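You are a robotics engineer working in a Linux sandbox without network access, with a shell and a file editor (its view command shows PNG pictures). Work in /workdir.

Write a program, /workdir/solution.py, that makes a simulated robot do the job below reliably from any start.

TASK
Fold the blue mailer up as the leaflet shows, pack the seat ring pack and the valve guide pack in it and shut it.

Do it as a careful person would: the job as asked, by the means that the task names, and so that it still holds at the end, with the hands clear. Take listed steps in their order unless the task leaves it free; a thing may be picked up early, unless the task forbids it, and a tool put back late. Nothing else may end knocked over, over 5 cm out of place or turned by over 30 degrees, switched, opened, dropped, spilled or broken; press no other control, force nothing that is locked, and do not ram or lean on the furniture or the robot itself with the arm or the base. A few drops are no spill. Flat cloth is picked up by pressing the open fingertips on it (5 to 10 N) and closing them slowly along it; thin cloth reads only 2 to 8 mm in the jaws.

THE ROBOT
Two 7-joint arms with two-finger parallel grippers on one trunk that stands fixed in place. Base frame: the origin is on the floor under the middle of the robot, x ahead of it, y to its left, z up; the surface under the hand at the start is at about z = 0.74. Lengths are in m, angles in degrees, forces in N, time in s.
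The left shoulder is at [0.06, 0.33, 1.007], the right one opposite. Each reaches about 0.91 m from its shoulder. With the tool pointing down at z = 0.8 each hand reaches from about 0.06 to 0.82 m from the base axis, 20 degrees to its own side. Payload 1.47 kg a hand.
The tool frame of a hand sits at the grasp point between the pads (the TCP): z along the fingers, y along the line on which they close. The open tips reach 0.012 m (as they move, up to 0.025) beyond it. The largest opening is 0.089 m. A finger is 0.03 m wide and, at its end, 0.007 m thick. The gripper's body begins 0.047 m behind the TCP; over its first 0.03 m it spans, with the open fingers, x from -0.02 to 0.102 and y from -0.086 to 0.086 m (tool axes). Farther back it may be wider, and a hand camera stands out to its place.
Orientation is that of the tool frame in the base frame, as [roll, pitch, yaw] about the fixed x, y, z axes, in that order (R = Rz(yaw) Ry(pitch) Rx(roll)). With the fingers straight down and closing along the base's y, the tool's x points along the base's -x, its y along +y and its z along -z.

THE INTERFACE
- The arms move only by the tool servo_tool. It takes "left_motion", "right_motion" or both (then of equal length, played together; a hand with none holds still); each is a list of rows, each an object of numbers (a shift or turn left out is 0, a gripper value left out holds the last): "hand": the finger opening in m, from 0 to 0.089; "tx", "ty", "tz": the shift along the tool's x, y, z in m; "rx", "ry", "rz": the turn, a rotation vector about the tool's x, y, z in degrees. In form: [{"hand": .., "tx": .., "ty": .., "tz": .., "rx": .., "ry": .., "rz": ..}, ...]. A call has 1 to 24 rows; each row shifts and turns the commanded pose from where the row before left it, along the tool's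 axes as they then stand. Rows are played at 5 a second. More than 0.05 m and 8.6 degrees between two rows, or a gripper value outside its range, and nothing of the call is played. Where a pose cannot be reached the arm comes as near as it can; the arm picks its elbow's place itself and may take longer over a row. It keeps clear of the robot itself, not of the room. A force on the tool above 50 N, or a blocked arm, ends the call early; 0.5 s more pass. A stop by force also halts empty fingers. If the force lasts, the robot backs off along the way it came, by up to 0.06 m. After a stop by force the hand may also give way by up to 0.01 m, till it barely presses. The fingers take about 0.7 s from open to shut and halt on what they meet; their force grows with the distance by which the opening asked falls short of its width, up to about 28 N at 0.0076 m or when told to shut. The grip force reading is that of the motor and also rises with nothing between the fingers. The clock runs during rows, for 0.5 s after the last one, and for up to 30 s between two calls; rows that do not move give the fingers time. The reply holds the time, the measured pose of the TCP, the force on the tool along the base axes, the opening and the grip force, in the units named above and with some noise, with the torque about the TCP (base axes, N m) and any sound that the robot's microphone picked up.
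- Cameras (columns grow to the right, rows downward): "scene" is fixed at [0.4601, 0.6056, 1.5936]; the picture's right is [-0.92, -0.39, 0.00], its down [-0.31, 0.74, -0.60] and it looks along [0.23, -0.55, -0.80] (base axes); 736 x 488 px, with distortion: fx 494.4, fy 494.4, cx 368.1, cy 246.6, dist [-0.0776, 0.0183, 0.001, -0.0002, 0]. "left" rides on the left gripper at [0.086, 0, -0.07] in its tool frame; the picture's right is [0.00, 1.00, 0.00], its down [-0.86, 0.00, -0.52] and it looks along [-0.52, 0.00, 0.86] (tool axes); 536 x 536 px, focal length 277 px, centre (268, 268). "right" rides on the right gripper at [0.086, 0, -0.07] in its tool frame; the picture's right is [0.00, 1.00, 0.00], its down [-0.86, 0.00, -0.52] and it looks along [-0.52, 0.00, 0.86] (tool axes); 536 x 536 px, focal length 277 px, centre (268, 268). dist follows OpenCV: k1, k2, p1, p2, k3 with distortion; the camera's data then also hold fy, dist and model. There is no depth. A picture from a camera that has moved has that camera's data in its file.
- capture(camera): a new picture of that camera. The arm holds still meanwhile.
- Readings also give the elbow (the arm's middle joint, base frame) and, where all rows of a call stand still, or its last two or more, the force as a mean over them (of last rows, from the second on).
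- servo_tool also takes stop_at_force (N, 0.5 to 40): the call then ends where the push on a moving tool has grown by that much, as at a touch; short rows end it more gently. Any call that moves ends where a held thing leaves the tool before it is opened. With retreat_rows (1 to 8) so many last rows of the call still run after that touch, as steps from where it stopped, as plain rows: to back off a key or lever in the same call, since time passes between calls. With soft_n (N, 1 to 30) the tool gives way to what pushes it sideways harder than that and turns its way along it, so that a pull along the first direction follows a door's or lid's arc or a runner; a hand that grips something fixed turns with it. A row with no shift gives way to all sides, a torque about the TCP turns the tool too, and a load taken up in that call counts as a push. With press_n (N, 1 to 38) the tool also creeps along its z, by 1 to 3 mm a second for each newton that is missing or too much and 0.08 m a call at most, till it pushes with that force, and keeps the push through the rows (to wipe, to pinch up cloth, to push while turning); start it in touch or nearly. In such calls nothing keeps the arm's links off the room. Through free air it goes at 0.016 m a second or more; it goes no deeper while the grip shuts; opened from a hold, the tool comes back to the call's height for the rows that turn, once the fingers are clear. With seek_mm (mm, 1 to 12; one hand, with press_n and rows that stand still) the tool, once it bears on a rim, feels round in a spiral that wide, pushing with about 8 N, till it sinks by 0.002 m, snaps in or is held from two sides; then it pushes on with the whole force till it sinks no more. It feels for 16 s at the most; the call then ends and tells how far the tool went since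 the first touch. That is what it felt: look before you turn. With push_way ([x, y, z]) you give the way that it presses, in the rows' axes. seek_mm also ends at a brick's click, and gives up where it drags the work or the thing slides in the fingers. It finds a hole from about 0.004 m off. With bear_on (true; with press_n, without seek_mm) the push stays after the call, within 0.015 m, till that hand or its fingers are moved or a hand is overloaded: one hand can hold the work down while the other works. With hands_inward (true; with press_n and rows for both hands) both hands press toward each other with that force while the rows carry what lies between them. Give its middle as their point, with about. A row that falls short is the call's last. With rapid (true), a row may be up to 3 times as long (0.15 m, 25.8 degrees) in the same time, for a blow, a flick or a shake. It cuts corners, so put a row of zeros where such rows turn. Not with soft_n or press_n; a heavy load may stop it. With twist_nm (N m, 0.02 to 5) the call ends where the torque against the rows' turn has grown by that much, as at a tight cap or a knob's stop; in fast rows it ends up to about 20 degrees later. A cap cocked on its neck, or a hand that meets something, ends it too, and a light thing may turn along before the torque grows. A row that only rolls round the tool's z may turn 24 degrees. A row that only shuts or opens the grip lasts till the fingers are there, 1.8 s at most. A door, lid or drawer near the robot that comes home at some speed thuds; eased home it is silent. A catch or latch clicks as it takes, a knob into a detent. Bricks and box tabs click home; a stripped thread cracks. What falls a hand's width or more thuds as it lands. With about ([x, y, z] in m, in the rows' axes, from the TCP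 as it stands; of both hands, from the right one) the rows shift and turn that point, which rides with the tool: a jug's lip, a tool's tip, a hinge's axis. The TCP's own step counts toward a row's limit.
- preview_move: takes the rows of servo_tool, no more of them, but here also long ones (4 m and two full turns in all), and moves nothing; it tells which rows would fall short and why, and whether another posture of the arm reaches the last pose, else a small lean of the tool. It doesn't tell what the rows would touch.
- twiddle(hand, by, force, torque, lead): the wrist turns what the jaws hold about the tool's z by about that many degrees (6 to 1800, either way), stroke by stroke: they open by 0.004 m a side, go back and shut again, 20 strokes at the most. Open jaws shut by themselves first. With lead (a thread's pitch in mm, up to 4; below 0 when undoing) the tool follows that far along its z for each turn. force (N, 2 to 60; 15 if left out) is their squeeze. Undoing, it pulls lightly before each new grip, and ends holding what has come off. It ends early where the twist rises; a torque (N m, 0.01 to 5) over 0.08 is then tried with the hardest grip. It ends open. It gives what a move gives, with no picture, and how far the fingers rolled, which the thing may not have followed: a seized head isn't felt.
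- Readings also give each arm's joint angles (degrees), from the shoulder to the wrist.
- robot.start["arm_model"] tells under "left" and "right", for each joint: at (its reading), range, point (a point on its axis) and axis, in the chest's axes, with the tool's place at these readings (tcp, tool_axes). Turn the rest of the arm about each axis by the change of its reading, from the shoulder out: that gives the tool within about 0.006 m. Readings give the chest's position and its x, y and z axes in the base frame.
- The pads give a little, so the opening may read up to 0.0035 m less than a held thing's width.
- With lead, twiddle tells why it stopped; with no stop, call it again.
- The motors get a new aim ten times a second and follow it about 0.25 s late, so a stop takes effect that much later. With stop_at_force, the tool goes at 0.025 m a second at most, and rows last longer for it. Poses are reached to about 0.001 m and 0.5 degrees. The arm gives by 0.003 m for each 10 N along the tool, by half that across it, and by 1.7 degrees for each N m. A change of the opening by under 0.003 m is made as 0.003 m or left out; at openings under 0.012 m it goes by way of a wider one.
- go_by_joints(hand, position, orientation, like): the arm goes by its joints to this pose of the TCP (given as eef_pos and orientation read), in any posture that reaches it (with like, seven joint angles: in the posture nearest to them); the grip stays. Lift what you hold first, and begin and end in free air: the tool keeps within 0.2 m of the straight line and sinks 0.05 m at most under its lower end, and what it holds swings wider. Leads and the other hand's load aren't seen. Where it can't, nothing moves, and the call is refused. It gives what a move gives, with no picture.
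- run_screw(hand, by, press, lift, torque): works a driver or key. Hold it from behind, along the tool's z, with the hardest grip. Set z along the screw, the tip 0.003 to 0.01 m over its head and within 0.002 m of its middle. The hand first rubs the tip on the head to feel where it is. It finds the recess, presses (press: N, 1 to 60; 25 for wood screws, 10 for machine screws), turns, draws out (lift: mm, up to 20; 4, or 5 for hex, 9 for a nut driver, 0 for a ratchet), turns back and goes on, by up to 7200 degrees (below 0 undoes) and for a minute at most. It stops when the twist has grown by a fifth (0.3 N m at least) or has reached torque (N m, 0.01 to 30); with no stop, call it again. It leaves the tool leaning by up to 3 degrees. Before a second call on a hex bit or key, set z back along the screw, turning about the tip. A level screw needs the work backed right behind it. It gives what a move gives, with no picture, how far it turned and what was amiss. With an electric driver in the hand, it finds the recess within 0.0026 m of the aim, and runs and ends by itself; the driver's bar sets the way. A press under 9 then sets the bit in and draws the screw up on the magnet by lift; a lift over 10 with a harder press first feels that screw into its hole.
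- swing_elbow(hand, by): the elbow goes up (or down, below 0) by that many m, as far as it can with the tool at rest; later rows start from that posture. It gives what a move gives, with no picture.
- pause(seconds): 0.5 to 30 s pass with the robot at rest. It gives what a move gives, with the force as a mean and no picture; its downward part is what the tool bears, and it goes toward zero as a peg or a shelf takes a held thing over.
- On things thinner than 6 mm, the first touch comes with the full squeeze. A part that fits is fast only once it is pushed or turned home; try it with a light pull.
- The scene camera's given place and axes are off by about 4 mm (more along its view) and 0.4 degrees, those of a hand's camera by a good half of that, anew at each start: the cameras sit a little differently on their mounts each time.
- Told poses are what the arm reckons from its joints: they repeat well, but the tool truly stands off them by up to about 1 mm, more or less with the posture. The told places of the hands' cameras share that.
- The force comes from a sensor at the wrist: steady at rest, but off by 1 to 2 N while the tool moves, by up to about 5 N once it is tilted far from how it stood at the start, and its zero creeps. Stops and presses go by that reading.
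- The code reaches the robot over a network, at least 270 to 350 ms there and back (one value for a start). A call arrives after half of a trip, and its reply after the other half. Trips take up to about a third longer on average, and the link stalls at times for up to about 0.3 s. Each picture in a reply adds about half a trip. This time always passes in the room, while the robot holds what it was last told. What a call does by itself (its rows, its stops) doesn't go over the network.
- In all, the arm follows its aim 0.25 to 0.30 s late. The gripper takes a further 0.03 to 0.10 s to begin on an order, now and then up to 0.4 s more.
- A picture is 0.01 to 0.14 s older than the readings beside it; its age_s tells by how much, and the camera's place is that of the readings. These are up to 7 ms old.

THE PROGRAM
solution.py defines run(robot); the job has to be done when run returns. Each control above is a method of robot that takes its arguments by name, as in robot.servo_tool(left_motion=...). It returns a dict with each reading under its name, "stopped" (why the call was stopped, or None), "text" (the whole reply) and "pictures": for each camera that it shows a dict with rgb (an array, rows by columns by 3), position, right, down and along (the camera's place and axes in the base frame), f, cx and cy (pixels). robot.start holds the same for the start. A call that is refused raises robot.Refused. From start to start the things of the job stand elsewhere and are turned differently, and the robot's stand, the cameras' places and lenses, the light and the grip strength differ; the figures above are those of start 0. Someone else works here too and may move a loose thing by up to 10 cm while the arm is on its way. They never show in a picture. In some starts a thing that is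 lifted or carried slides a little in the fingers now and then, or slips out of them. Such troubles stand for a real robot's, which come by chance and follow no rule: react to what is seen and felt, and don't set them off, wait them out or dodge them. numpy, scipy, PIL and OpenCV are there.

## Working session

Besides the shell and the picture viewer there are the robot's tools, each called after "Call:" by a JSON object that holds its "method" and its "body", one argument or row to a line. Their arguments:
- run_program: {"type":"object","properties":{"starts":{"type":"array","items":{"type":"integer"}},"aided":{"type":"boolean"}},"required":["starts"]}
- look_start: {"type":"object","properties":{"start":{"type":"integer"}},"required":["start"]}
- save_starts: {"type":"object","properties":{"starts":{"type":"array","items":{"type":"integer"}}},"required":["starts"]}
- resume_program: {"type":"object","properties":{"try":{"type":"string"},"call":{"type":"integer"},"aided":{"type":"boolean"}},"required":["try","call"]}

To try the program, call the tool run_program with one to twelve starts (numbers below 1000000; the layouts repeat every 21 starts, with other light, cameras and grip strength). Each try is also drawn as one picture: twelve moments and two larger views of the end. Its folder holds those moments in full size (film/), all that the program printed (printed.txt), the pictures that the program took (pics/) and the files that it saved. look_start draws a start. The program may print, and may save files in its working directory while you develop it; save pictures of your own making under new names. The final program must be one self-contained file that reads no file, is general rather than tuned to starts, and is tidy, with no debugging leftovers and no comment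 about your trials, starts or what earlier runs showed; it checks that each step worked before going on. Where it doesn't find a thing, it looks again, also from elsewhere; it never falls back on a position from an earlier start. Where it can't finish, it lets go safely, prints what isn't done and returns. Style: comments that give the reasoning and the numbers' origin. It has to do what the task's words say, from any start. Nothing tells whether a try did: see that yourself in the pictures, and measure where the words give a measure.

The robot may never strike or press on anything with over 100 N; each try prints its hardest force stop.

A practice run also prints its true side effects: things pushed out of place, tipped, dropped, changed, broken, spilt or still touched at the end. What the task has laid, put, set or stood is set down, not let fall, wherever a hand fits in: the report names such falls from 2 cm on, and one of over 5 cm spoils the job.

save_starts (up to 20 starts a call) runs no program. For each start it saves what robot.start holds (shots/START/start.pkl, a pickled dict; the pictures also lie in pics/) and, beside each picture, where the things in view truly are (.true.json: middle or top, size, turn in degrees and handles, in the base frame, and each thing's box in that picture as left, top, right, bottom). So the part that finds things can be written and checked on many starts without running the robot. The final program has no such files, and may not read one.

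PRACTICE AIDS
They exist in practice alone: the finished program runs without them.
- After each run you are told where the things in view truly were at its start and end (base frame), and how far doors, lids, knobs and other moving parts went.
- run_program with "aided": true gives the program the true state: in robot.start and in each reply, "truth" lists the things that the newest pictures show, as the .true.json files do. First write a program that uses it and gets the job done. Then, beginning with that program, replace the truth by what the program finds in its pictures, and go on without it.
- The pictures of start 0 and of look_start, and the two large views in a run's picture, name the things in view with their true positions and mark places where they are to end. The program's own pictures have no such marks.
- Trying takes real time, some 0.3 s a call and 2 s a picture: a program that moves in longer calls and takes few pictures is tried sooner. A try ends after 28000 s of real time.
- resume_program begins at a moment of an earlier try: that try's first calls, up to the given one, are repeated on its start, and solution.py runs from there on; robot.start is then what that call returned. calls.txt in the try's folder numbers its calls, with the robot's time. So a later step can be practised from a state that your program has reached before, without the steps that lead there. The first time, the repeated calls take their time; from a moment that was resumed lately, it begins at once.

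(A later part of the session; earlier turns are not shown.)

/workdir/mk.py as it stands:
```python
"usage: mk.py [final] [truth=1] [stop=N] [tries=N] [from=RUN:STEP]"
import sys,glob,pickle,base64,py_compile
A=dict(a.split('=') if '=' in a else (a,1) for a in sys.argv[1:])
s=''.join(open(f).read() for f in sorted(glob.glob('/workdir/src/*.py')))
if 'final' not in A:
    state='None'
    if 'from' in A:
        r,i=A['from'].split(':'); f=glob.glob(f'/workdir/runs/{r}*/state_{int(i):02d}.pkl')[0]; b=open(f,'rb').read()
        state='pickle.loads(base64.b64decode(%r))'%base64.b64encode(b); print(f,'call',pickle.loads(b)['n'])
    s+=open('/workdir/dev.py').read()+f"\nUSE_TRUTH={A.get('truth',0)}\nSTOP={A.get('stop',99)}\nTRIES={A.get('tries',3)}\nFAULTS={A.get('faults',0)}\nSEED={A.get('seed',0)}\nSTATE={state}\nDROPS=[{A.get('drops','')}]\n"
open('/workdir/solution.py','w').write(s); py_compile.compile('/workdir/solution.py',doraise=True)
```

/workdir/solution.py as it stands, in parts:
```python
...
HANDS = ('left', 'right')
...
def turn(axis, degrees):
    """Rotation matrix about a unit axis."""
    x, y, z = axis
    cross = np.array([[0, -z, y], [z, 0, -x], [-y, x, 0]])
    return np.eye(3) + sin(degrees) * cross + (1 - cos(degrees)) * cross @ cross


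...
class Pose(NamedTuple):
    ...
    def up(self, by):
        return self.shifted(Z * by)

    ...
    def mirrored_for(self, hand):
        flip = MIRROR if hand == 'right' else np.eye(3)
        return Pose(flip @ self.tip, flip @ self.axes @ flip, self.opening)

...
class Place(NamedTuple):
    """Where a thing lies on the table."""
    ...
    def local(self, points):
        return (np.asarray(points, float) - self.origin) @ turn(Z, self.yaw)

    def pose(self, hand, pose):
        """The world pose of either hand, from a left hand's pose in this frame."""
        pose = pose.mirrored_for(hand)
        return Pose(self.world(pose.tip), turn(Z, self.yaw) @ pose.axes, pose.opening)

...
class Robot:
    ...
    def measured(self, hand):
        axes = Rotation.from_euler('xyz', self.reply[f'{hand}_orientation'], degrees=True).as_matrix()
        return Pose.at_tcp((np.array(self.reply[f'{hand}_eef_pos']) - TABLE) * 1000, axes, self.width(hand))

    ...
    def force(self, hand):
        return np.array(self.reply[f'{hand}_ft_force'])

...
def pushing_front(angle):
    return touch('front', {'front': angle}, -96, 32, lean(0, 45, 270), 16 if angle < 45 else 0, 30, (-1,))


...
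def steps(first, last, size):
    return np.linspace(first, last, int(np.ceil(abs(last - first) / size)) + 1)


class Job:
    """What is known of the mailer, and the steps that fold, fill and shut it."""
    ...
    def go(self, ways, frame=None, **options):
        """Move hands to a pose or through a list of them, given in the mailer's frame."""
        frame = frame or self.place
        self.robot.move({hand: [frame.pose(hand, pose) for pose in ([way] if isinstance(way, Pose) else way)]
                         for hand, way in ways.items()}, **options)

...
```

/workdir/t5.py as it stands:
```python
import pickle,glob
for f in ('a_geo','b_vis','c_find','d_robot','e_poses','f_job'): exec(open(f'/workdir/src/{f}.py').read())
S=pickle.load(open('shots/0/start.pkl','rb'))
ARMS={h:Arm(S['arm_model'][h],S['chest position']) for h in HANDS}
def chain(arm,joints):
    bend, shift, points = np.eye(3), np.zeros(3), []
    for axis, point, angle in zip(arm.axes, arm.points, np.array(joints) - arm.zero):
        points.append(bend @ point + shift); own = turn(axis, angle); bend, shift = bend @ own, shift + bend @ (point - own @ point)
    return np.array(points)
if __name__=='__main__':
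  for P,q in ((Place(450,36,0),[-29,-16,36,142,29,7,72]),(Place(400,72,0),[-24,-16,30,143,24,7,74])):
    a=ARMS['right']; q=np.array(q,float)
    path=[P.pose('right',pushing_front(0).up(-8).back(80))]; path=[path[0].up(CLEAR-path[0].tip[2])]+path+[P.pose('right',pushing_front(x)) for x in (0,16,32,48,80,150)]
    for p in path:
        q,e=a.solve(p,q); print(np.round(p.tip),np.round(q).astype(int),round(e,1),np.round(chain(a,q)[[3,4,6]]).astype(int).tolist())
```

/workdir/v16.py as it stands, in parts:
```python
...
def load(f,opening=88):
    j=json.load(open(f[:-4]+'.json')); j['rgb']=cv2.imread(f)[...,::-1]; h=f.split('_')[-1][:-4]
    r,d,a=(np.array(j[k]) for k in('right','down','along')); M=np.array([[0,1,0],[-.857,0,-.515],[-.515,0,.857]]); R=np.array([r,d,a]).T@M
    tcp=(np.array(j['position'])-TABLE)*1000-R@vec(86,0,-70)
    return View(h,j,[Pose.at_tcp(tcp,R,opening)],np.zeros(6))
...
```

View /workdir/runs/045_start109/film.png

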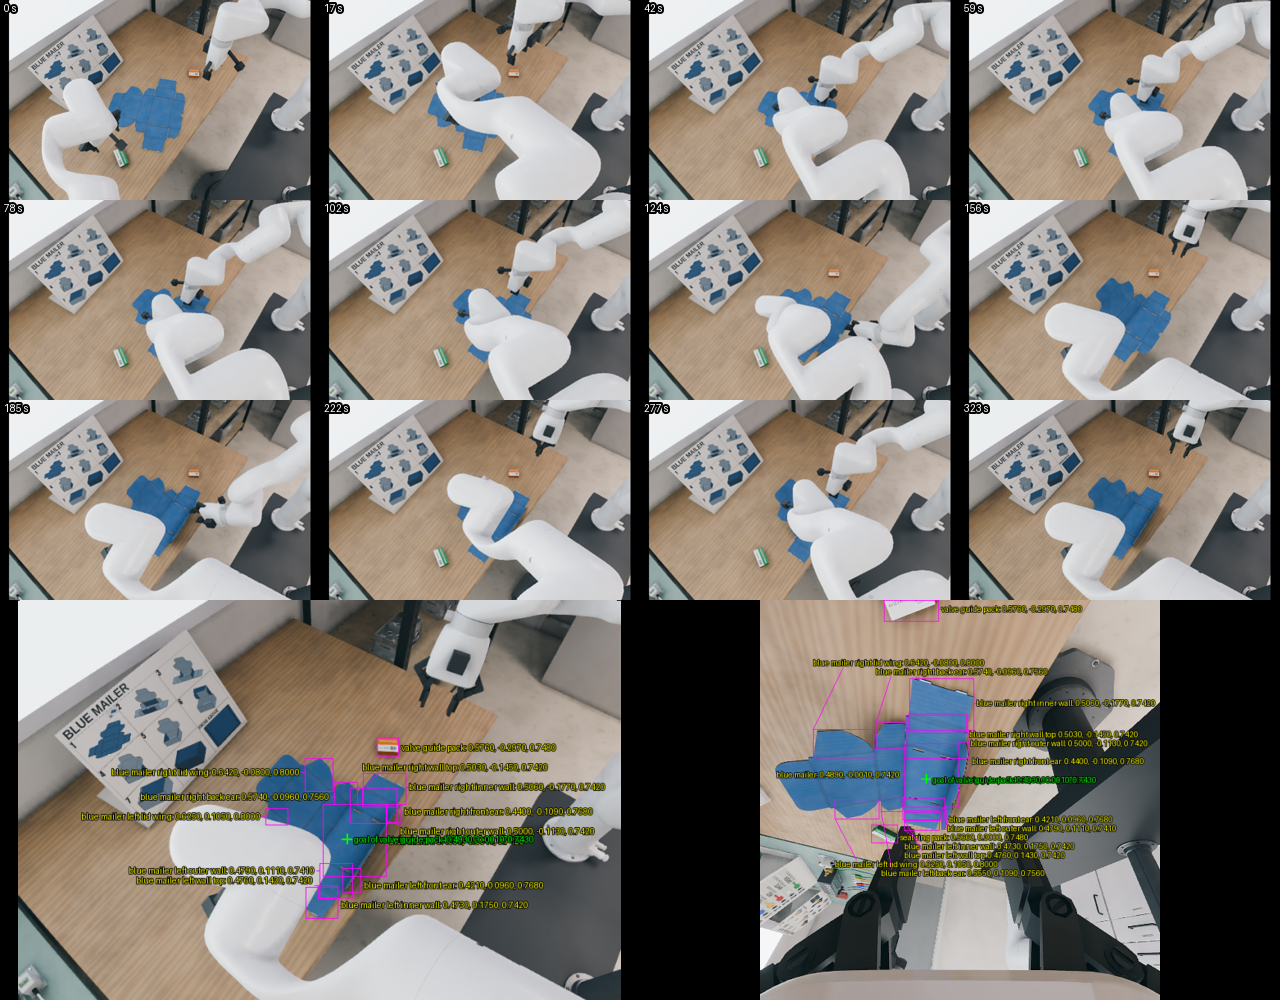

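```bash
cd /workdir; ls runs/045_start109 runs/045_start109/film; tail -n 90 runs/045_start109/calls.txt | cut -c1-220; cat dev.py
```

```text
runs/045_start109:
calls.txt
film
film.png
pics
printed.txt
solution.py

runs/045_start109/film:
00_0s.png
01_17s.png
02_42s.png
03_59s.png
04_78s.png
05_102s.png
06_124s.png
07_156s.png
08_185s.png
09_222s.png
10_277s.png
11_323s.png
68 121.9 s capture
69 124.4 s servo_tool
70 126.6 s servo_tool
71 132.2 s servo_tool
72 135.1 s servo_tool
73 139.5 s servo_tool
74 142.3 s servo_tool
75 146.1 s servo_tool
76 147.4 s servo_tool
77 147.9 s capture
78 148.4 s capture
79 151.2 s servo_tool
80 153.5 s go_by_joints
81 156.1 s go_by_joints
82 158.3 s go_by_joints
83 164.0 s go_by_joints
84 165.8 s servo_tool
85 166.2 s capture
86 166.6 s capture
87 168.2 s servo_tool
88 170.2 s servo_tool
89 175.3 s servo_tool
90 176.6 s servo_tool
91 177.9 s servo_tool
92 179.7 s servo_tool
93 182.0 s go_by_joints
94 183.5 s servo_tool
95 184.7 s servo_tool
96 186.5 s servo_tool
97 192.2 s go_by_joints
98 192.5 s capture
99 193.0 s capture
100 198.5 s go_by_joints
101 200.4 s go_by_joints
102 202.7 s servo_tool
103 204.1 s servo_tool
104 205.7 s servo_tool
105 209.9 s servo_tool
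106 212.3 s servo_tool
107 212.6 s capture
108 213.0 s capture
109 215.7 s servo_tool
110 217.6 s go_by_joints
111 219.3 s go_by_joints
112 221.7 s go_by_joints
113 227.4 s go_by_joints
114 230.0 s servo_tool
115 230.3 s capture
116 230.8 s capture
117 232.5 s servo_tool
118 234.5 s servo_tool
119 239.4 s servo_tool
120 240.6 s servo_tool
121 241.8 s servo_tool
122 243.6 s servo_tool
123 246.0 s go_by_joints
124 247.3 s servo_tool
125 248.5 s servo_tool
126 250.1 s servo_tool
127 255.9 s go_by_joints
128 256.2 s capture
129 256.7 s capture
130 262.6 s go_by_joints
131 265.2 s go_by_joints
132 267.6 s servo_tool
133 269.6 s servo_tool
134 271.2 s servo_tool
135 275.4 s servo_tool
136 277.0 s servo_tool
137 277.4 s capture
138 277.9 s capture
139 280.6 s servo_tool
140 283.1 s go_by_joints
141 284.9 s go_by_joints
142 287.9 s go_by_joints
143 293.6 s go_by_joints
144 296.1 s servo_tool
145 296.4 s capture
146 296.9 s capture
147 298.5 s servo_tool
148 300.6 s servo_tool
149 305.6 s servo_tool
150 306.8 s servo_tool
151 308.2 s servo_tool
152 310.1 s servo_tool
153 312.5 s go_by_joints
154 313.9 s servo_tool
155 315.1 s servo_tool
156 316.7 s servo_tool
157 322.5 s go_by_joints


# ---- practice instrumentation
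import pickle, inspect, traceback, base64, time
LOG, TRACE = open('log.txt', 'w'), open('trace.txt', 'w')
def fmt(a): return ' '.join(str(np.round(x, 1).tolist()) if isinstance(x, (np.ndarray, tuple, float)) else str(x) for x in a)
def trace(*a): print(fmt(a), file=TRACE, flush=True)
def log(*a): print(fmt(a), file=LOG, flush=True); trace('#', *a)
def short(n): return ''.join(w[0] for w in n.replace('lid', 'D').split()).upper() if ' ' in n else n
def panel_name(n):
    n = n[12:].replace('lid wing', 'wing').replace('wall top', 'top').replace(' wall', '').replace(' flap', '')
    return n if n in PANELS else None
class DevRobot(Robot):
    def __init__(s, api):
        s.armed = False; s.step = 0; s.rng = np.random.default_rng([SEED, int(api.start['pictures']['scene']['rgb'].sum()) if 'scene' in api.start.get('pictures', {}) else 1]); s.n = 0; s.T = {}; s.fresh = set(); s.job = None
        if 'arm_model' not in api.start: api.start['arm_model'] = STATE['arm_model']
        if 'left_eef_pos' not in api.start:
            api.start.update(api.pause(seconds=0.5)); s.n += 1
        super().__init__(api)
    def call(s, control, **k):
        try: r = super().call(control, **k)
        except Failed as f: log('REFUSED', control, f); raise
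        s.n += 1
        for t in r.get('truth', []): s.T[t['name']] = t; s.fresh.add(t['name'])
        extra = [l for l in r['text'].split('\n') if not l.startswith(('t:', 'left_', 'right_', 'chest', 'stops so far')) and 'joints allow' not in l]
        if extra and control != 'capture' and 'as much as was asked' not in r['text']: log('   !', s.n, ' | '.join(extra)[:200].replace('; the commanded pose is now the measured one', ''))
        if control != 'capture':
            fr = [f for f in inspect.stack(0) if f.function not in ('call', 'play', 'move', 'go', 'hop', 'wait', 'lower')][0]
            P = s.job.place; o = []
            for h in HANDS:
                if h + '_motion' in k or k.get('hand') == h or np.linalg.norm(s.force(h)) > 5:
                    o += [h[0].upper(), P.local(s.measured(h).tip), 'w%.1f' % s.width(h), s.force(h) @ turn(Z, P.yaw)]
                    o += [str(np.round(r[h + '_joint angles']).astype(int).tolist()).replace(' ', '')]
            tp, ta = s.truth()
            trace(s.n, 't%.0f' % r['t'], fr.function, *o, *(['B', P.local(tp.origin)[:2], '%.0f/%g' % (wrap(tp.yaw - P.yaw), s.T['blue mailer']['tilt'])] if tp else []),
                  *['%s=%.0f' % (short(n), a) for n, a in ta.items() if abs(a - (s.job.angles[n] if n in s.job.locked else 0)) > 2.5],
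                  *(x for p in PACKS if p.name in s.T and fr.function in ('carry_in', 'drag', 'put_in', 'tidy') for x in s.pack(p)))
        return r
    def pack(s, p):
        t = s.T[p.name]; return p.name[0].upper(), s.job.place.local((np.array(t['centre']) - TABLE) * 1000).round(), '%.0f/%s' % (t['yaw'], t.get('tilt'))
    def truth(s):
        t = s.T.get('blue mailer')
        return (t and Place(t['centre'][0] * 1000, t['centre'][1] * 1000, wrap(t['yaw'] + 90)),
                {panel_name(n): t['now'] for n, t in s.T.items() if n.startswith('blue mailer ') and panel_name(n)})
    def view(s, hand):
        v = super().view(hand)
        v.raw = (hand, {**s.reply['pictures'][hand], 'rgb': None}, [tuple(s.measured(h)) for h in HANDS], s.n, s.reply['pictures'][hand]['rgb'])
        return v
    def play(s, rows, feel):
        low = min(p.tip[2] for poses in rows.values() for p in poses) < (215 if s.step >= 13 else 70)
        count = len(next(iter(rows.values())))
        if s.armed and low and not feel and count > 3 and s.rng.random() < count / FAULT_ROWS[s.step]:
            s.armed = False; n = int(s.rng.integers(2, count + 1))
            who = [f.function for f in inspect.stack(0) if f.function not in ('call', 'play', 'move', 'go')][0]
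            super().play({h: p[:n] for h, p in rows.items()}, feel)
            log('  INJECTED', s.n, who, '%d/%d' % (n, count), *['%s=%.0f' % (short(k), a) for k, a in s.truth()[1].items() if abs(a) > 3 and k not in s.job.locked])
            for h in HANDS: s.take_bearing(h)
            return n, 'stopped in a row, on purpose'
        return super().play(rows, feel)
    def take_bearing(s, hand):
        a = s.aim[hand]; super().take_bearing(hand); d = s.aim[hand].tcp - a.tcp
        if 2 < np.linalg.norm(d) < 30: trace('   bearing', hand, d)
class DevJob(Job):
    def fit(s, views, scan=None, calibrate=False, guess=None):
        before = (tuple(s.place), dict(s.angles)); tp, ta = s.robot.truth(); t0 = time.time(); err = None
        try: super().fit(views, scan, calibrate, guess)
        except Failed as f: err = f
        who = [f.function for f in inspect.stack(0) if f.function not in ('fit', 'look', 'look_at_edge')][0]
        pickle.dump(dict(views=[v.raw for v in views], mounts={h: m.copy() for h, m in s.robot.mounts.items()}, before=before, after=(tuple(s.place), dict(s.angles)), scan=scan, locked=set(s.locked),
                         truth=(tp and tuple(tp), ta), who=who), open('fit_%03d.pkl' % s.robot.n, 'wb'))
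        c, e = agreement(views, s.place, s.angles)
        log('  fit', s.robot.n, who, 'FAIL' if err else '', '%d/%d' % (c, e), *(['err', s.place.local(tp.origin)[:2], float(wrap(tp.yaw - s.place.yaw))] if tp else [np.array(s.place)]),
            *['%s=%.0f' % (short(n), a) + ('(%.0f)' % ta[n] if n in ta and abs(ta[n] - a) > 2.5 else '') for n, a in s.angles.items() if n not in s.locked], *([m for m in s.robot.mounts.values()] if calibrate else []))
        if USE_TRUTH and tp:
            if err or np.linalg.norm(tp.origin - s.place.origin) > 2.5 or abs(wrap(tp.yaw - s.place.yaw)) > 2: s.place = tp; log('   truth place used')
            for n in (set(s.angles) | set(scan or ())) - s.locked:
                if n in ta and abs(ta[n] - s.angles.get(n, 0)) > 4: s.angles[n] = ta[n]
        elif err: raise err
    def true_packs(s): return [x for p in PACKS if p.name in s.robot.T for x in s.robot.pack(p)]
    def tidy(s, points, make_room):
        log('  tidy', s.robot.n, points.min(0)[:2], points.max(0)[:2], 'true', *s.true_packs()); return super().tidy(points, make_room)
    def carry_in(s, hand, pack, spot):
        log('  carry_in', s.robot.n, hand, s.place.local(spot.origin)[:2], float(spot.yaw), 'true', *s.true_packs()); s.stage = 0; super().carry_in(hand, pack, spot)
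    def drag(s, hand, point, shift, *a, **k):
        log('  drag', s.robot.n, hand, point, shift, 'true', *s.true_packs()); super().drag(hand, point, shift, *a, **k)
    def go(s, ways, frame=None, **k):
        if k.get('holding') and DROPS:
            s.stage += 1; (hand, way), = ways.items()
            if s.stage == 3:
                part = DROPS.pop(0)
                if part is not None:
                    i = min(int(part), 1); super().go({hand: way[:i + 1] + [Robot.between(way[i], way[i + 1], part - i)]})
                    log('  INJECTED DROP', s.at(hand).tip); super().go({hand: s.at(hand).opened(70)}, still=3); super().go({hand: s.at(hand).opened(30)}, still=1); raise Stopped('dropped')
        super().go(ways, frame, **k)
    def clear_hands(s):
        log('  clear_hands', s.robot.n, repr(sys.exc_info()[1])); super().clear_hands()
import sys
FAULT_ROWS = [99, 150, 60, 40, 50, 60, 60, 60, 60, 160, 160, 60, 60, 60, 60, 60, 70]
_init = Failed.__init__
def _noted(s, *a):
    _init(s, *a)
    if not isinstance(s, Stopped) or 'stopped in' not in a[0]: log('  FAILED:', *a)
Failed.__init__ = _noted
Robot = DevRobot
def run(robot):
    job = DevJob(robot); job.robot.job = job; begin = 0
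    if STATE:
        begin = STATE['index']; job.place = Place(*STATE['place']); job.edge = Place(*STATE['edge']); job.robot.n += STATE['n']
        for k in ('angles', 'locked', 'room', 'holder'): setattr(job, k, STATE[k])
        job.free_side = STATE.get('free_side')
        for h in HANDS:
            job.robot.mounts[h][:] = STATE['mounts'][h]; job.robot.aim[h] = Pose(*STATE['aim'][h])
    try:
        for index, (what, *step) in enumerate(job.plan()):
            if index < begin: continue
            if index >= STOP: break
            if index: pickle.dump(dict(index=index, n=job.robot.n, place=tuple(job.place), edge=tuple(job.edge), angles=job.angles, locked=job.locked, room=job.room, holder=job.holder, free_side=job.free_side, mounts=job.robot.mounts,
                             aim={h: tuple(p) for h, p in job.robot.aim.items()}, arm_model=robot.start['arm_model']), open('state_%02d.pkl' % index, 'wb'))
            log('STEP', index, what, 'call', job.robot.n, 't%.0f' % job.robot.reply['t'])
            job.robot.step = index; job.robot.armed = job.robot.rng.random() < FAULTS * (2 if index in (9, 10, 16) else 1)
            try: job.attempt(*step)
            except Failed as failure:
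                print(f'Not done, from {what} on: {failure}.'); break
        if STOP > 50:
            try: job.clear_hands()
            except Failed: pass
    except Exception: log(traceback.format_exc()); print('CRASH')
    log('END', job.robot.n, 't%.0f' % job.robot.reply['t'])
```

```bash
cd /workdir; python3 mk.py stop=4 tries=1; cat tr.sh; grep -n "def chain" -A14 t5.py
```

```text
#!/bin/bash
# tr.sh RUN a b
awk -v a=$2 -v b=$3 '$1 ~ /^[0-9]+$/ && $1>=a && $1<=b' runs/$1/trace.txt | sed -E 's/\[-?[0-9]+(,-?[0-9]+){6}\]//g; s/, /,/g; s/  +/ /g' | cut -c1-${4:-260}
5:def chain(arm,joints):
6-    bend, shift, points = np.eye(3), np.zeros(3), []
7-    for axis, point, angle in zip(arm.axes, arm.points, np.array(joints) - arm.zero):
8-        points.append(bend @ point + shift); own = turn(axis, angle); bend, shift = bend @ own, shift + bend @ (point - own @ point)
9-    return np.array(points)
10-if __name__=='__main__':
11-  for P,q in ((Place(450,36,0),[-29,-16,36,142,29,7,72]),(Place(400,72,0),[-24,-16,30,143,24,7,74])):
12-    a=ARMS['right']; q=np.array(q,float)
13-    path=[P.pose('right',pushing_front(0).up(-8).back(80))]; path=[path[0].up(CLEAR-path[0].tip[2])]+path+[P.pose('right',pushing_front(x)) for x in (0,16,32,48,80,150)]
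14-    for p in path:
15-        q,e=a.solve(p,q); print(np.round(p.tip),np.round(q).astype(int),round(e,1),np.round(chain(a,q)[[3,4,6]]).astype(int).tolist())
```

Call:
{"method": "run_program", "body": {
  "starts": [109],
  "aided": true
}}

```text
start 109: the program ran to its end; ended at 193 s after 89 calls; force stops 0; side effects: none; picture: runs/046_start109/film.png
truly, at the start (base frame, m): blue mailer middle [0.573, 0.007, 0.741], turned -64.0 degrees; seat ring pack middle [0.566, 0.3, 0.748], turned 155.0 degrees; blue mailer inside top [0.577, 0.009, 0.743], turned -64.0 degrees; valve guide pack middle [0.576, -0.297, 0.748], turned -145.0 degrees; blue mailer right front ear middle [0.547, -0.12, 0.741], turned to -0.0 degrees (shut 90.0, open 0.0); blue mailer left inner wall middle [0.494, 0.165, 0.741], turned to 0.0 degrees (shut 90.0, open 0.0); blue mailer front wall middle [0.5, -0.029, 0.741], turned to 0.0 degrees (shut 90.0, open 0.0); blue mailer left back ear middle [0.599, 0.135, 0.741], turned to 0.0 degrees (shut 90.0, open 0.0); blue mailer left lid wing middle [0.676, 0.163, 0.741], turned to 0.0 degrees (shut 90.0, open 0.0); blue mailer left wall top middle [0.508, 0.137, 0.741], turned to 0.0 degrees (shut 90.0, open 0.0); blue mailer left outer wall middle [0.523, 0.108, 0.741], turned to -0.0 degrees (shut 90.0, open 0.0); blue mailer right outer wall middle [0.623, -0.093, 0.741], turned to -0.0 degrees (shut 90.0, open 0.0); blue mailer right wall top middle [0.637, -0.122, 0.741], turned to 0.0 degrees (shut 90.0, open 0.0); blue mailer right inner wall middle [0.652, -0.151, 0.741], turned to 0.0 degrees (shut 90.0, open 0.0); blue mailer left front ear middle [0.455, 0.064, 0.741], turned to -0.0 degrees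 (shut 90.0, open 0.0); blue mailer lid middle [0.718, 0.079, 0.741], turned to -0.0 degrees (shut 90.0, open 0.0)
truly, at the end (base frame, m): blue mailer middle [0.461, -0.004, 0.741], turned -86.0 degrees; seat ring pack middle [0.566, 0.3, 0.748], turned 155.0 degrees; blue mailer inside top [0.465, -0.004, 0.743], turned -86.0 degrees; valve guide pack middle [0.576, -0.297, 0.748], turned -145.0 degrees; blue mailer front wall middle [0.405, -0.008, 0.77], turned to 82.0 degrees (shut 90.0, open 0.0); blue mailer left back ear middle [0.529, 0.103, 0.758], turned to 0.3 degrees (shut 90.0, open 0.0); blue mailer left front ear middle [0.398, 0.095, 0.769], turned to -1.0 degrees (shut 90.0, open 0.0); blue mailer left outer wall middle [0.454, 0.108, 0.742], turned to 0.0 degrees (shut 90.0, open 0.0); blue mailer left wall top middle [0.452, 0.14, 0.742], turned to 0.3 degrees (shut 90.0, open 0.0); blue mailer right front ear middle [0.411, -0.11, 0.769], turned to -1.0 degrees (shut 90.0, open 0.0); blue mailer left lid wing middle [0.595, 0.097, 0.807], turned to 0.7 degrees (shut 90.0, open 0.0); blue mailer left inner wall middle [0.45, 0.172, 0.742], turned to -0.0 degrees (shut 90.0, open 0.0); blue mailer back wall middle [0.537, 0.0, 0.759], turned to 36.3 degrees (shut 90.0, open 0.0); blue mailer lid middle [0.601, 0.004, 0.806], turned to 0.4 degrees (shut 90.0, open 0.0); blue mailer right outer wall middle [0.468, -0.117, 0.742], turned to 0.0 degrees (shut 90.0, open 0.0); blue mailer right wall top middle [0.47, -0.149, 0.742], turned to 0.4 degrees (shut 90.0, open 0.0)
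truly, parts that move: blue mailer right front ear turns from 90 (shut) to 0 (open) degrees: -0 at the start, -6.4 to 0.1 on the way, -1 at the end; blue mailer left inner wall turns from 90 (shut) to 0 (open) degrees: 0 at the start, 0 to 0 on the way, -0 at the end; blue mailer front wall turns from 90 (shut) to 0 (open) degrees: 0 at the start, 0 to 137.8 on the way, 82 at the end; blue mailer left back ear turns from 90 (shut) to 0 (open) degrees: 0 at the start, 0 to 0.3 on the way, 0.3 at the end; blue mailer left lid wing turns from 90 (shut) to 0 (open) degrees: 0 at the start, 0 to 0.8 on the way, 0.7 at the end; blue mailer left wall top turns from 90 (shut) to 0 (open) degrees: 0 at the start, 0 to 0.3 on the way, 0.3 at the end; blue mailer left outer wall turns from 90 (shut) to 0 (open) degrees: -0 at the start, -0 to 0.1 on the way, 0 at the end; blue mailer right outer wall turns from 90 (shut) to 0 (open) degrees: -0 at the start, -0 to 0.1 on the way, 0 at the end
```

```bash
cd /workdir; awk '$1>=78' runs/046_start109/trace.txt | tail -n 22 | cut -c1-260; sed -n 60,92p runs/046_start109/calls.txt | tr '\n' ';'; ls runs/045_start109/pics | head -80 | tr '\n' ' '
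```

```text
   bearing left [2.2, -0.3, 0.4]
78 t161 approach L [17.3, 49.7, 57.4] w0.0 [0.5, -0.5, 0.3] [18,14,7,132,62,34,-28] R [-139.0, -31.5, 48.0] w30.0 [0.5, 0.7, 0.5] [89,0,-23,154,-88,40,-127] B [-2.1, -0.5] -0/0 back=37
81 t164 fold_front L [18.0, 50.3, 20.6] w0.0 [0.2, -0.6, 0.1] [21,20,4,131,68,32,-35] R [-104.2, -31.7, 13.1] w30.0 [-0.1, 1.0, 0.8] [85,11,-25,149,-98,33,-118] B [-1.7, 0.1] -0/0 back=37
82 t166 fold_front L [18.9, 50.1, 4.8] w0.0 [-5.5, 2.9, 18.9] [20,22,5,130,71,31,-38] R [-82.3, -31.8, -8.2] w30.0 [0.1, 1.0, 0.5] [84,19,-28,145,-105,30,-111] B [-0.7, -1.0] -0/0 back=37
83 t171 overbend L [21.5, 48.5, 4.7] w0.0 [-0.6, -0.7, 15.6] [20,23,5,129,72,31,-39] R [-5.7, -30.2, 41.8] w30.8 [-5.8, 1.3, 4.9] [76,15,-32,139,-104,23,-126] B [4.2, -3.1] 2/0 RFE=-5 front=137 LFE=-5 back=36
84 t186 overbend L [21.9, 48.5, 4.7] w0.0 [0.6, -0.7, 14.9] [20,23,5,129,72,31,-39] R [-4.6, -30.2, 41.5] w30.4 [-4.3, 1.5, 4.3] [76,15,-32,138,-104,23,-126] B [4.2, -3.1] 2/0 RFE=-6 front=138 LFE=-6 back=36
85 t188 overbend L [22.0, 48.5, 4.7] w0.0 [0.4, -0.7, 15.2] [20,23,5,129,72,31,-39] R [-62.9, -31.9, 52.3] w30.0 [0.2, 1.0, 0.3] [81,6,-28,147,-97,31,-129] B [4.2, -3.1] 2/0 front=82 back=36
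86 t190 fold_front L [22.0, 48.5, 4.7] w0.0 [0.4, -0.6, 15.4] [20,23,5,129,72,31,-39] R [-104.5, -32.2, 94.8] w30.0 [0.1, 0.9, 0.4] [84,-8,-24,154,-85,40,-139] B [4.2, -3.1] 2/0 front=82 back=36
87 t192 fold_front L [17.6, 85.0, 104.5] w0.0 [0.5, -0.5, 0.3] [19,5,0,134,55,41,-22] B [3.2, -2.0] 3/0 front=82 back=36
60 114.7 s servo_tool;61 115.0 s capture;62 115.5 s capture;63 118.1 s servo_tool;64 120.3 s servo_tool;65 126.0 s servo_tool;66 128.8 s servo_tool;67 133.2 s servo_tool;68 136.1 s servo_tool;69 139.9 s servo_tool;70 141.3 s servo_tool;71 141.6 s capture;72 142.1 s capture;73 145.8 s servo_tool;74 148.3 s go_by_joints;75 150.7 s go_by_joints;76 153.0 s go_by_joints;77 158.7 s go_by_joints;78 161.3 s servo_tool;79 161.6 s capture;80 162.1 s capture;81 163.9 s servo_tool;82 165.9 s servo_tool;83 171.0 s servo_tool;84 185.8 s pause;85 188.4 s servo_tool;86 189.8 s servo_tool;87 191.7 s servo_tool;88 191.9 s capture;89 192.4 s capture;000_left.json 000_left.png 000_right.json 000_right.png 000_scene.json 000_scene.png 001_left.json 001_left.png 002_right.json 002_right.png 012_left.json 012_left.png 013_right.json 013_right.png 027_left.json 027_left.png 028_right.json 028_right.png 035_left.json 035_left.png 036_right.json 036_right.png 043_left.json 043_left.png 044_right.json 044_right.png 050_left.json 050_left.png 051_right.json 051_right.png 057_left.json 057_left.png 058_right.json 058_right.png 069_left.json 069_left.png 070_right.json 070_right.png 072_left.json 072_left.png 074_right.json 074_right.png 076_left.json 076_left.png 077_right.json 077_right.png 086_left.json 086_left.png 087_right.json 087_right.png 100_left.json 100_left.png 101_right.json 101_right.png 110_left.json 110_left.png 111_right.json 111_right.png 125_left.json 125_left.png 126_right.json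 126_right.png 136_left.json 136_left.png 137_right.json 137_right.png 145_left.json 145_left.png 146_right.json 146_right.png 160_left.json 160_left.png 161_right.json 161_right.png 171_left.json 171_left.png 172_right.json 172_right.png 180_left.json 180_left.png 
```

```bash
cd /workdir; cat > probe.py <<'EOF'

def run(robot):
    import pickle
    st=robot.start
    print({k:v for k,v in st.items() if k not in('pictures','arm_model','truth')})
    if 'arm_model' not in st: st['arm_model']=ARM_MODEL
    job=Job(robot); r=job.robot
    L=r.measured('left'); R=r.measured('right')
    # frame from the right hand's pose
    under=pushing_front(0).up(-8).mirrored_for('right')
    M=R.axes@under.axes.T; yaw=np.degrees(np.arctan2(M[1,0],M[0,0])); o=R.tip-turn(Z,yaw)@under.tip
    job.place=Place(o[0],o[1],yaw); print(job.place,o[2])
    r.aim['right']=job.place.pose('right',pushing_front(0).up(-8))
    for a in steps(0,150,8):
        try: job.go({'right':pushing_front(a)},step=12)
        except Stopped as s: print('STOP',s); break
        T={t['name'][12:]:t for t in r.reply.get('truth',[])}
        print('%.0f'%a,*[(h[0],job.place.local(r.measured(h).tip).round(1).tolist(),r.force(h).tolist(),r.reply[h+'_ft_torque'],np.round(r.reply[h+'_joint angles']).astype(int).tolist(),r.reply[h+'_elbow']) for h in HANDS])
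        if a>110:
            for c in ('left','right','scene'): robot.capture(camera=c)
EOF
python3 - <<'EOF'
import pickle,glob
S=pickle.load(open(glob.glob('/workdir/runs/046_start109/state_01.pkl')[0],'rb')) if 0 else None
EOF
python3 - <<'EOF'
import pickle,glob,sys
sys.path.insert(0,'/workdir')
S=pickle.load(open('/workdir/runs/046_start109/state_01.pkl','rb'))
open('/workdir/solution.py','w').write(open('/workdir/final_v1.py').read()+open('/workdir/probe.py').read()+'\nARM_MODEL=%r\n'%S['arm_model'])
EOF
```

```text
(no output)
```

Call:
{"method": "resume_program", "body": {
  "try": "045_start109",
  "call": 88,
  "aided": true
}}

```text
start 109: the program ran to its end; ended at 199 s after 38 calls; force stops 0; side effects: spares mailer is still touched; spares mailer front is still touched; picture: runs/047_start109/film.png
truly, at the start (base frame, m): blue mailer middle [0.573, 0.007, 0.741], turned -64.0 degrees; seat ring pack middle [0.566, 0.3, 0.748], turned 155.0 degrees; blue mailer inside top [0.577, 0.009, 0.743], turned -64.0 degrees; valve guide pack middle [0.576, -0.297, 0.748], turned -145.0 degrees; blue mailer right front ear middle [0.547, -0.12, 0.741], turned to -0.0 degrees (shut 90.0, open 0.0); blue mailer left inner wall middle [0.494, 0.165, 0.741], turned to 0.0 degrees (shut 90.0, open 0.0); blue mailer front wall middle [0.5, -0.029, 0.741], turned to 0.0 degrees (shut 90.0, open 0.0); blue mailer left back ear middle [0.599, 0.135, 0.741], turned to 0.0 degrees (shut 90.0, open 0.0); blue mailer left lid wing middle [0.676, 0.163, 0.741], turned to 0.0 degrees (shut 90.0, open 0.0); blue mailer left wall top middle [0.508, 0.137, 0.741], turned to 0.0 degrees (shut 90.0, open 0.0); blue mailer left outer wall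 middle [0.523, 0.108, 0.741], turned to -0.0 degrees (shut 90.0, open 0.0); blue mailer right outer wall middle [0.623, -0.093, 0.741], turned to -0.0 degrees (shut 90.0, open 0.0); blue mailer right wall top middle [0.637, -0.122, 0.741], turned to 0.0 degrees (shut 90.0, open 0.0); blue mailer right inner wall middle [0.652, -0.151, 0.741], turned to 0.0 degrees (shut 90.0, open 0.0); blue mailer left front ear middle [0.455, 0.064, 0.741], turned to -0.0 degrees (shut 90.0, open 0.0); blue mailer lid middle [0.718, 0.079, 0.741], turned to -0.0 degrees (shut 90.0, open 0.0)
truly, at the end (base frame, m): blue mailer middle [0.463, -0.006, 0.741], turned -86.0 degrees; seat ring pack middle [0.566, 0.3, 0.748], turned 155.0 degrees; blue mailer inside top [0.467, -0.006, 0.743], turned -86.0 degrees; valve guide pack middle [0.576, -0.297, 0.748], turned -145.0 degrees; blue mailer front wall middle [0.432, -0.008, 0.76], turned to 138.5 degrees (shut 90.0, open 0.0); blue mailer left outer wall middle [0.456, 0.106, 0.741], turned to 0.0 degrees (shut 90.0, open 0.0); blue mailer left front ear middle [0.422, 0.094, 0.762], turned to -7.7 degrees (shut 90.0, open 0.0); blue mailer left back ear middle [0.531, 0.102, 0.758], turned to 0.2 degrees (shut 90.0, open 0.0); blue mailer right front ear middle [0.436, -0.111, 0.762], turned to -7.7 degrees (shut 90.0, open 0.0); blue mailer left wall top middle [0.453, 0.139, 0.742], turned to 0.3 degrees (shut 90.0, open 0.0); blue mailer back wall middle [0.539, -0.001, 0.758], turned to 35.5 degrees (shut 90.0, open 0.0); blue mailer right outer wall middle [0.47, -0.118, 0.742], turned to 0.0 degrees (shut 90.0, open 0.0); blue mailer left inner wall middle [0.451, 0.17, 0.742], turned to -0.0 degrees (shut 90.0, open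 0.0); blue mailer left lid wing middle [0.598, 0.096, 0.806], turned to 0.6 degrees (shut 90.0, open 0.0); blue mailer right wall top middle [0.472, -0.15, 0.742], turned to 0.3 degrees (shut 90.0, open 0.0); blue mailer right back ear middle [0.544, -0.104, 0.758], turned to 0.0 degrees (shut 90.0, open 0.0)
truly, parts that move: blue mailer right front ear turns from 90 (shut) to 0 (open) degrees: -0 at the start, -7.7 to 0.1 on the way, -7.7 at the end; blue mailer left inner wall turns from 90 (shut) to 0 (open) degrees: 0 at the start, 0 to 0 on the way, -0 at the end; blue mailer front wall turns from 90 (shut) to 0 (open) degrees: 0 at the start, 0 to 138.5 on the way, 138.5 at the end; blue mailer left back ear turns from 90 (shut) to 0 (open) degrees: 0 at the start, 0 to 0.2 on the way, 0.2 at the end; blue mailer left lid wing turns from 90 (shut) to 0 (open) degrees: 0 at the start, 0 to 0.6 on the way, 0.6 at the end; blue mailer left wall top turns from 90 (shut) to 0 (open) degrees: 0 at the start, 0 to 0.3 on the way, 0.3 at the end; blue mailer left outer wall turns from 90 (shut) to 0 (open) degrees: -0 at the start, -0 to 0.1 on the way, 0 at the end; blue mailer right outer wall turns from 90 (shut) to 0 (open) degrees: -0 at the start, -0 to 0.1 on the way, 0 at the end
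.1, 0.2, 15.9], [-0.06, 0.08, 0.06], [20, 22, 6, 130, 74, 30, -39], [0.2091, 0.269, 1.2581]) ('r', [-52.5, -31.6, 56.5], [-3.3, -0.4, -1.0], [-0.16, 0.13, 0.0], [81, 6, -31, 146, -98, 29, -131], [0.099, -0.2601, 1.2939])
87 ('l', [22.0, 47.9, 5.0], [-0.6, -0.1, 15.7], [-0.06, 0.09, 0.07], [20, 22, 6, 130, 74, 30, -39], [0.2091, 0.269, 1.2581]) ('r', [-46.5, -31.2, 58.5], [-3.0, -0.1, -1.5], [-0.15, 0.14, 0.02], [80, 6, -32, 146, -98, 28, -132], [0.0999, -0.2591, 1.2929])
95 ('l', [22.1, 47.9, 5.0], [-0.7, -0.3, 15.7], [-0.04, 0.07, 0.05], [20, 22, 6, 130, 74, 30, -39], [0.2091, 0.269, 1.2581]) ('r', [-39.9, -31.1, 59.3], [-3.3, 0.0, -0.3], [-0.13, 0.1, 0.01], [80, 7, -32, 145, -98, 28, -132], [0.101, -0.256, 1.2921])
103 ('l', [22.2, 47.9, 5.0], [-0.2, -0.1, 15.6], [-0.05, 0.11, 0.0], [20, 22, 6, 130, 74, 30, -39], [0.2091, 0.269, 1.2581]) ('r', [-33.8, -30.2, 59.1], [-3.3, 0.5, 1.1], [-0.1, 0.12, 0.02], [79, 8, -32, 144, -99, 27, -132], [0.103, -0.2519, 1.2909])
111 ('l', [22.2, 47.9, 5.0], [-0.4, -0.4, 15.5], [-0.03, 0.08, 0.02], [20, 22, 6, 130, 74, 30, -39], [0.2091, 0.269, 1.2581]) ('r', [-27.2, -30.1, 58.1], [-3.0, 1.7, 2.0], [-0.11, 0.09, -0.04], [78, 9, -32, 143, -100, 26, -131], [0.1051, -0.248, 1.29])
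118 ('l', [22.2, 47.9, 5.0], [-0.1, -0.1, 15.5], [-0.07, 0.1, -0.03], [20, 22, 6, 130, 74, 30, -39], [0.2091, 0.269, 1.2581]) ('r', [-20.5, -30.0, 56.1], [-2.3, 0.9, 3.1], [-0.07, 0.07, -0.01], [78, 10, -32, 142, -101, 25, -130], [0.1078, -0.242, 1.2868])
126 ('l', [22.3, 47.9, 5.0], [0.1, -0.3, 15.6], [-0.04, 0.11, -0.08], [20, 22, 6, 130, 74, 30, -39], [0.2091, 0.269, 1.2581]) ('r', [-15.3, -29.9, 53.5], [-1.9, 2.1, 3.1], [-0.04, 0.09, -0.02], [77, 12, -32, 141, -102, 24, -129], [0.11, -0.2368, 1.285])
134 ('l', [22.3, 47.9, 5.0], [0.1, -0.4, 15.2], [-0.05, 0.08, -0.06], [20, 22, 6, 130, 74, 30, -39], [0.2091, 0.269, 1.2581]) ('r', [-10.7, -30.1, 48.6], [-1.9, 2.0, 2.9], [0.0, 0.05, 0.02], [77, 13, -32, 140, -103, 23, -128], [0.113, -0.23, 1.282])
142 ('l', [22.3, 47.9, 5.0], [0.4, -0.5, 15.0], [-0.07, 0.11, -0.04], [20, 22, 6, 130, 74, 30, -39], [0.2091, 0.269, 1.2581]) ('r', [-6.6, -30.5, 43.7], [-3.2, 1.5, 4.0], [-0.05, 0.11, -0.01], [76, 14, -32, 139, -104, 22, -127], [0.1151, -0.224, 1.2799])
150 ('l', [22.5, 47.9, 5.0], [0.3, -0.5, 15.1], [-0.06, 0.08, 0.05], [20, 22, 6, 130, 74, 30, -39], [0.2091, 0.269, 1.2581]) ('r', [-5.8, -30.2, 39.6], [-6.3, 0.9, 4.9], [-0.07, 0.17, -0.03], [76, 16, -32, 138, -105, 22, -126], [0.1169, -0.2201, 1.277])
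```

```bash
cd /workdir; head -c 2500 runs/047_start109/printed.txt; cat > solution.py <<'EOF'
def run(robot):
    print(robot.start['text'])
    for c in ('left','right','scene'): robot.capture(camera=c)
    print(robot.pause(seconds=1)['text'])
EOF
```

```text
{'stopped': None, 'text': "t: 170.2\nleft_eef_pos: [0.4753, 0.0605, 0.7646]\nleft_orientation: [144.6, -0.6, 2.1]\nleft_ft_force: [-5.0, 3.3, 18.5]\nleft_ft_torque: [0.02, 0.21, -0.06]\nleft_width: 0.0\nleft_gripper_force: 22.7\nleft_joint angles: [20.4, 22.3, 5.5, 129.9, 73.0, 30.2, -38.7]\nleft_elbow: [0.2081, 0.2699, 1.2581]\nright_eef_pos: [0.3586, -0.0386, 0.7489]\nright_orientation: [-135.0, 0.1, -88.0]\nright_ft_force: [-0.8, 0.3, 2.4]\nright_ft_torque: [-0.1, -0.01, -0.05]\nright_width: 0.03\nright_gripper_force: 0.4\nright_joint angles: [83.8, 18.2, -28.2, 145.5, -106.8, 29.1, -111.1]\nright_elbow: [0.0992, -0.1979, 1.2711]\nleft joints allow a turn about the tool's z of: [240.0, -210.0]\nright joints allow a turn about the tool's z of: [290.0, -160.0]\nchest position: [-0.0007, -0.0, 1.0071]\nchest axes: [[1.0, 0.0, 0.0004], [0.0, 1.0, 0.0], [-0.0004, 0.0, 1.0]]", 't': 170.2, 'left_eef_pos': [0.4753, 0.0605, 0.7646], 'left_orientation': [144.6, -0.6, 2.1], 'left_ft_force': [-5.0, 3.3, 18.5], 'left_ft_torque': [0.02, 0.21, -0.06], 'left_width': 0.0, 'left_gripper_force': 22.7, 'left_joint angles': [20.4, 22.3, 5.5, 129.9, 73.0, 30.2, -38.7], 'left_elbow': [0.2081, 0.2699, 1.2581], 'right_eef_pos': [0.3586, -0.0386, 0.7489], 'right_orientation': [-135.0, 0.1, -88.0], 'right_ft_force': [-0.8, 0.3, 2.4], 'right_ft_torque': [-0.1, -0.01, -0.05], 'right_width': 0.03, 'right_gripper_force': 0.4, 'right_joint angles': [83.8, 18.2, -28.2, 145.5, -106.8, 29.1, -111.1], 'right_elbow': [0.0992, -0.1979, 1.2711],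 "left joints allow a turn about the tool's z of": [240.0, -210.0], "right joints allow a turn about the tool's z of": [290.0, -160.0], 'chest position': [-0.0007, -0.0, 1.0071], 'chest axes': [[1.0, 0.0, 0.0004], [0.0, 1.0, 0.0], [-0.0004, 0.0, 1.0]]}
Place(x=np.float64(457.7144357655364), y=np.float64(-3.0889989158530184), yaw=np.float64(1.999999999999994)) 0.23228379814856304
0 ('l', [20.0, 48.8, 4.9], [-4.8, 2.8, 18.4], [0.01, 0.18, -0.03], [20, 22, 6, 130, 73, 30, -39], [0.2081, 0.2699, 1.2581]) ('r', [-83.3, -31.6, -0.7], [-1.2, 0.1, -0.6], [-0.12, 0.02, -0.08], [84, 16, -28, 146, -105, 29, -114], [0.098, -0.2069, 1.2749])
8 ('l', [20.3, 48.7, 4.9], [-4.7, 2.9, 17.8], [-0.02, 0.16, -0.02], [20, 22, 6, 130, 73, 30, -39], [0.2081, 0.2699, 1.2581]) ('r', [-84.5, -32.2, 6.1], [-0.8, 0.8, -1.5], [-0.12, 0.0, -0.04], [84, 14, -29, 147, -104, 30, -115], [0.0971, -0.2151, 1.279])
16 ('l', [20.7, 48.5, 4.5], [-4.0, 2.1, 17.6], [0.01, 0.16, 0.03], [20, 22
```

Call:
{"method": "resume_program", "body": {
  "try": "045_start109",
  "call": 89,
  "aided": true
}}

```text
start 109: the program ran to its end; ended at 179 s after 4 calls; force stops 1, the hardest at 50 N; side effects: spares mailer is still touched; spares mailer front is still touched; picture: runs/048_start109/film.png
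truly, at the start (base frame, m): blue mailer middle [0.573, 0.007, 0.741], turned -64.0 degrees; seat ring pack middle [0.566, 0.3, 0.748], turned 155.0 degrees; blue mailer inside top [0.577, 0.009, 0.743], turned -64.0 degrees; valve guide pack middle [0.576, -0.297, 0.748], turned -145.0 degrees; blue mailer right front ear middle [0.547, -0.12, 0.741], turned to -0.0 degrees (shut 90.0, open 0.0); blue mailer left inner wall middle [0.494, 0.165, 0.741], turned to 0.0 degrees (shut 90.0, open 0.0); blue mailer front wall middle [0.5, -0.029, 0.741], turned to 0.0 degrees (shut 90.0, open 0.0); blue mailer left back ear middle [0.599, 0.135, 0.741], turned to 0.0 degrees (shut 90.0, open 0.0); blue mailer left lid wing middle [0.676, 0.163, 0.741], turned to 0.0 degrees (shut 90.0, open 0.0); blue mailer left wall top middle [0.508, 0.137, 0.741], turned to 0.0 degrees (shut 90.0, open 0.0); blue mailer left outer wall middle [0.523, 0.108, 0.741], turned to -0.0 degrees (shut 90.0, open 0.0); blue mailer right outer wall middle [0.623, -0.093, 0.741], turned to -0.0 degrees (shut 90.0, open 0.0); blue mailer right wall top middle [0.637, -0.122, 0.741], turned to 0.0 degrees (shut 90.0, open 0.0); blue mailer right inner wall middle [0.652, -0.151, 0.741], turned to 0.0 degrees (shut 90.0, open 0.0); blue mailer left front ear middle [0.455, 0.064, 0.741], turned to -0.0 degrees (shut 90.0, open 0.0); blue mailer lid middle [0.718, 0.079, 0.741], turned to -0.0 degrees (shut 90.0, open 0.0)
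truly, at the end (base frame, m): blue mailer middle [0.468, -0.006, 0.741], turned -86.0 degrees; seat ring pack middle [0.566, 0.3, 0.748], turned 155.0 degrees; blue mailer inside top [0.472, -0.006, 0.743], turned -86.0 degrees; valve guide pack middle [0.576, -0.297, 0.748], turned -145.0 degrees; blue mailer front wall middle [0.434, -0.009, 0.764], turned to 129.8 degrees (shut 90.0, open 0.0); blue mailer left outer wall middle [0.46, 0.106, 0.742], turned to 0.1 degrees (shut 90.0, open 0.0); blue mailer left front ear middle [0.426, 0.094, 0.763], turned to -1.0 degrees (shut 90.0, open 0.0); blue mailer left back ear middle [0.536, 0.102, 0.757], turned to 0.2 degrees (shut 90.0, open 0.0); blue mailer left wall top middle [0.458, 0.138, 0.742], turned to 0.3 degrees (shut 90.0, open 0.0); blue mailer right front ear middle [0.441, -0.112, 0.763], turned to -1.1 degrees (shut 90.0, open 0.0); blue mailer back wall middle [0.545, -0.001, 0.758], turned to 34.7 degrees (shut 90.0, open 0.0); blue mailer right outer wall middle [0.477, -0.119, 0.742], turned to 0.2 degrees (shut 90.0, open 0.0); blue mailer left inner wall middle [0.455, 0.17, 0.742], turned to -0.0 degrees (shut 90.0, open 0.0); blue mailer right wall top middle [0.479, -0.151, 0.742], turned to 0.3 degrees (shut 90.0, open 0.0); blue mailer left lid wing middle [0.603, 0.097, 0.804], turned to 0.6 degrees (shut 90.0, open 0.0); blue mailer right back ear middle [0.551, -0.103, 0.757], turned to 0.0 degrees (shut 90.0, open 0.0)
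truly, parts that move: blue mailer right front ear turns from 90 (shut) to 0 (open) degrees: -0 at the start, -1.1 to 0.1 on the way, -1.1 at the end; blue mailer left inner wall turns from 90 (shut) to 0 (open) degrees: 0 at the start, 0 to 0 on the way, -0 at the end; blue mailer front wall turns from 90 (shut) to 0 (open) degrees: 0 at the start, 0 to 130.6 on the way, 129.8 at the end; blue mailer left back ear turns from 90 (shut) to 0 (open) degrees: 0 at the start, 0 to 0.2 on the way, 0.2 at the end; blue mailer left lid wing turns from 90 (shut) to 0 (open) degrees: 0 at the start, 0 to 0.6 on the way, 0.6 at the end; blue mailer left wall top turns from 90 (shut) to 0 (open) degrees: 0 at the start, 0 to 0.3 on the way, 0.3 at the end; blue mailer left outer wall turns from 90 (shut) to 0 (open) degrees: -0 at the start, -0 to 0.1 on the way, 0.1 at the end; blue mailer right outer wall turns from 90 (shut) to 0 (open) degrees: -0 at the start, -0 to 0.2 on the way, 0.2 at the end
t: 175.3
left_eef_pos: [0.478, 0.0598, 0.7659]
left_orientation: [144.2, -0.8, 2.3]
left_ft_force: [-0.1, 0.6, 2.5]
left_ft_torque: [0.11, 0.04, -0.03]
left_width: 0.0
left_gripper_force: 22.8
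left_joint angles: [20.2, 22.3, 5.6, 129.6, 73.5, 30.2, -39.1]
left_elbow: [0.2081, 0.2699, 1.2581]
right_eef_pos: [0.4369, -0.0337, 0.7998]
right_orientation: [-135.1, 0.6, -87.8]
right_ft_force: [-0.9, 1.0, 3.0]
right_ft_torque: [-0.07, 0.05, -0.04]
right_width: 0.0304
right_gripper_force: 0.0
right_joint angles: [75.7, 15.1, -32.4, 138.5, -104.9, 22.1, -125.9]
right_elbow: [0.1172, -0.2219, 1.2781]
right joints allow a turn about the tool's z of: [300.0, -50.0]
chest position: [-0.0004, -0.0, 1.0071]
chest axes: [[1.0, 0.0, 0.0001], [0.0, 1.0, 0.0], [-0.0001, 0.0, 1.0]]
stops so far: 1, the hardest at 50 N
stopped in row 21 (left hand): the force on the tool passed its limit at 50 N (the readings are from after the stop); the commanded pose is now the measured one
t: 178.5
left_eef_pos: [0.4781, 0.0597, 0.7659]
left_orientation: [144.3, -0.9, 2.3]
left_ft_force: [-0.1, 0.9, 3.1]
left_mean force: [-0.05, 0.84, 3.07]
left_ft_torque: [0.08, 0.06, -0.04]
left_width: 0.0
left_gripper_force: 22.9
left_joint angles: [20.2, 22.3, 5.6, 129.6, 73.4, 30.1, -39.1]
left_elbow: [0.2081, 0.2699, 1.2581]
right_eef_pos: [0.436, -0.0338, 0.7988]
right_orientation: [-135.2, 0.4, -87.7]
right_ft_force: [-0.8, 0.4, 2.7]
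right_mean force: [-0.87, 0.56, 2.73]
right_ft_torque: [-0.07, 0.05, -0.02]
right_width: 0.0304
right_gripper_force: 0.1
right_joint angles: [75.8, 15.1, -32.3, 138.6, -104.7, 22.2, -126.1]
right_elbow: [0.1159, -0.2209, 1.278]
chest position: [-0.0004, -0.0, 1.0071]
chest axes: [[1.0, 0.0, 0.0001], [0.0, 1.0, 0.0], [-0.0001, 0.0, 1.0]]
stops so far: 1, the hardest at 50 N
```

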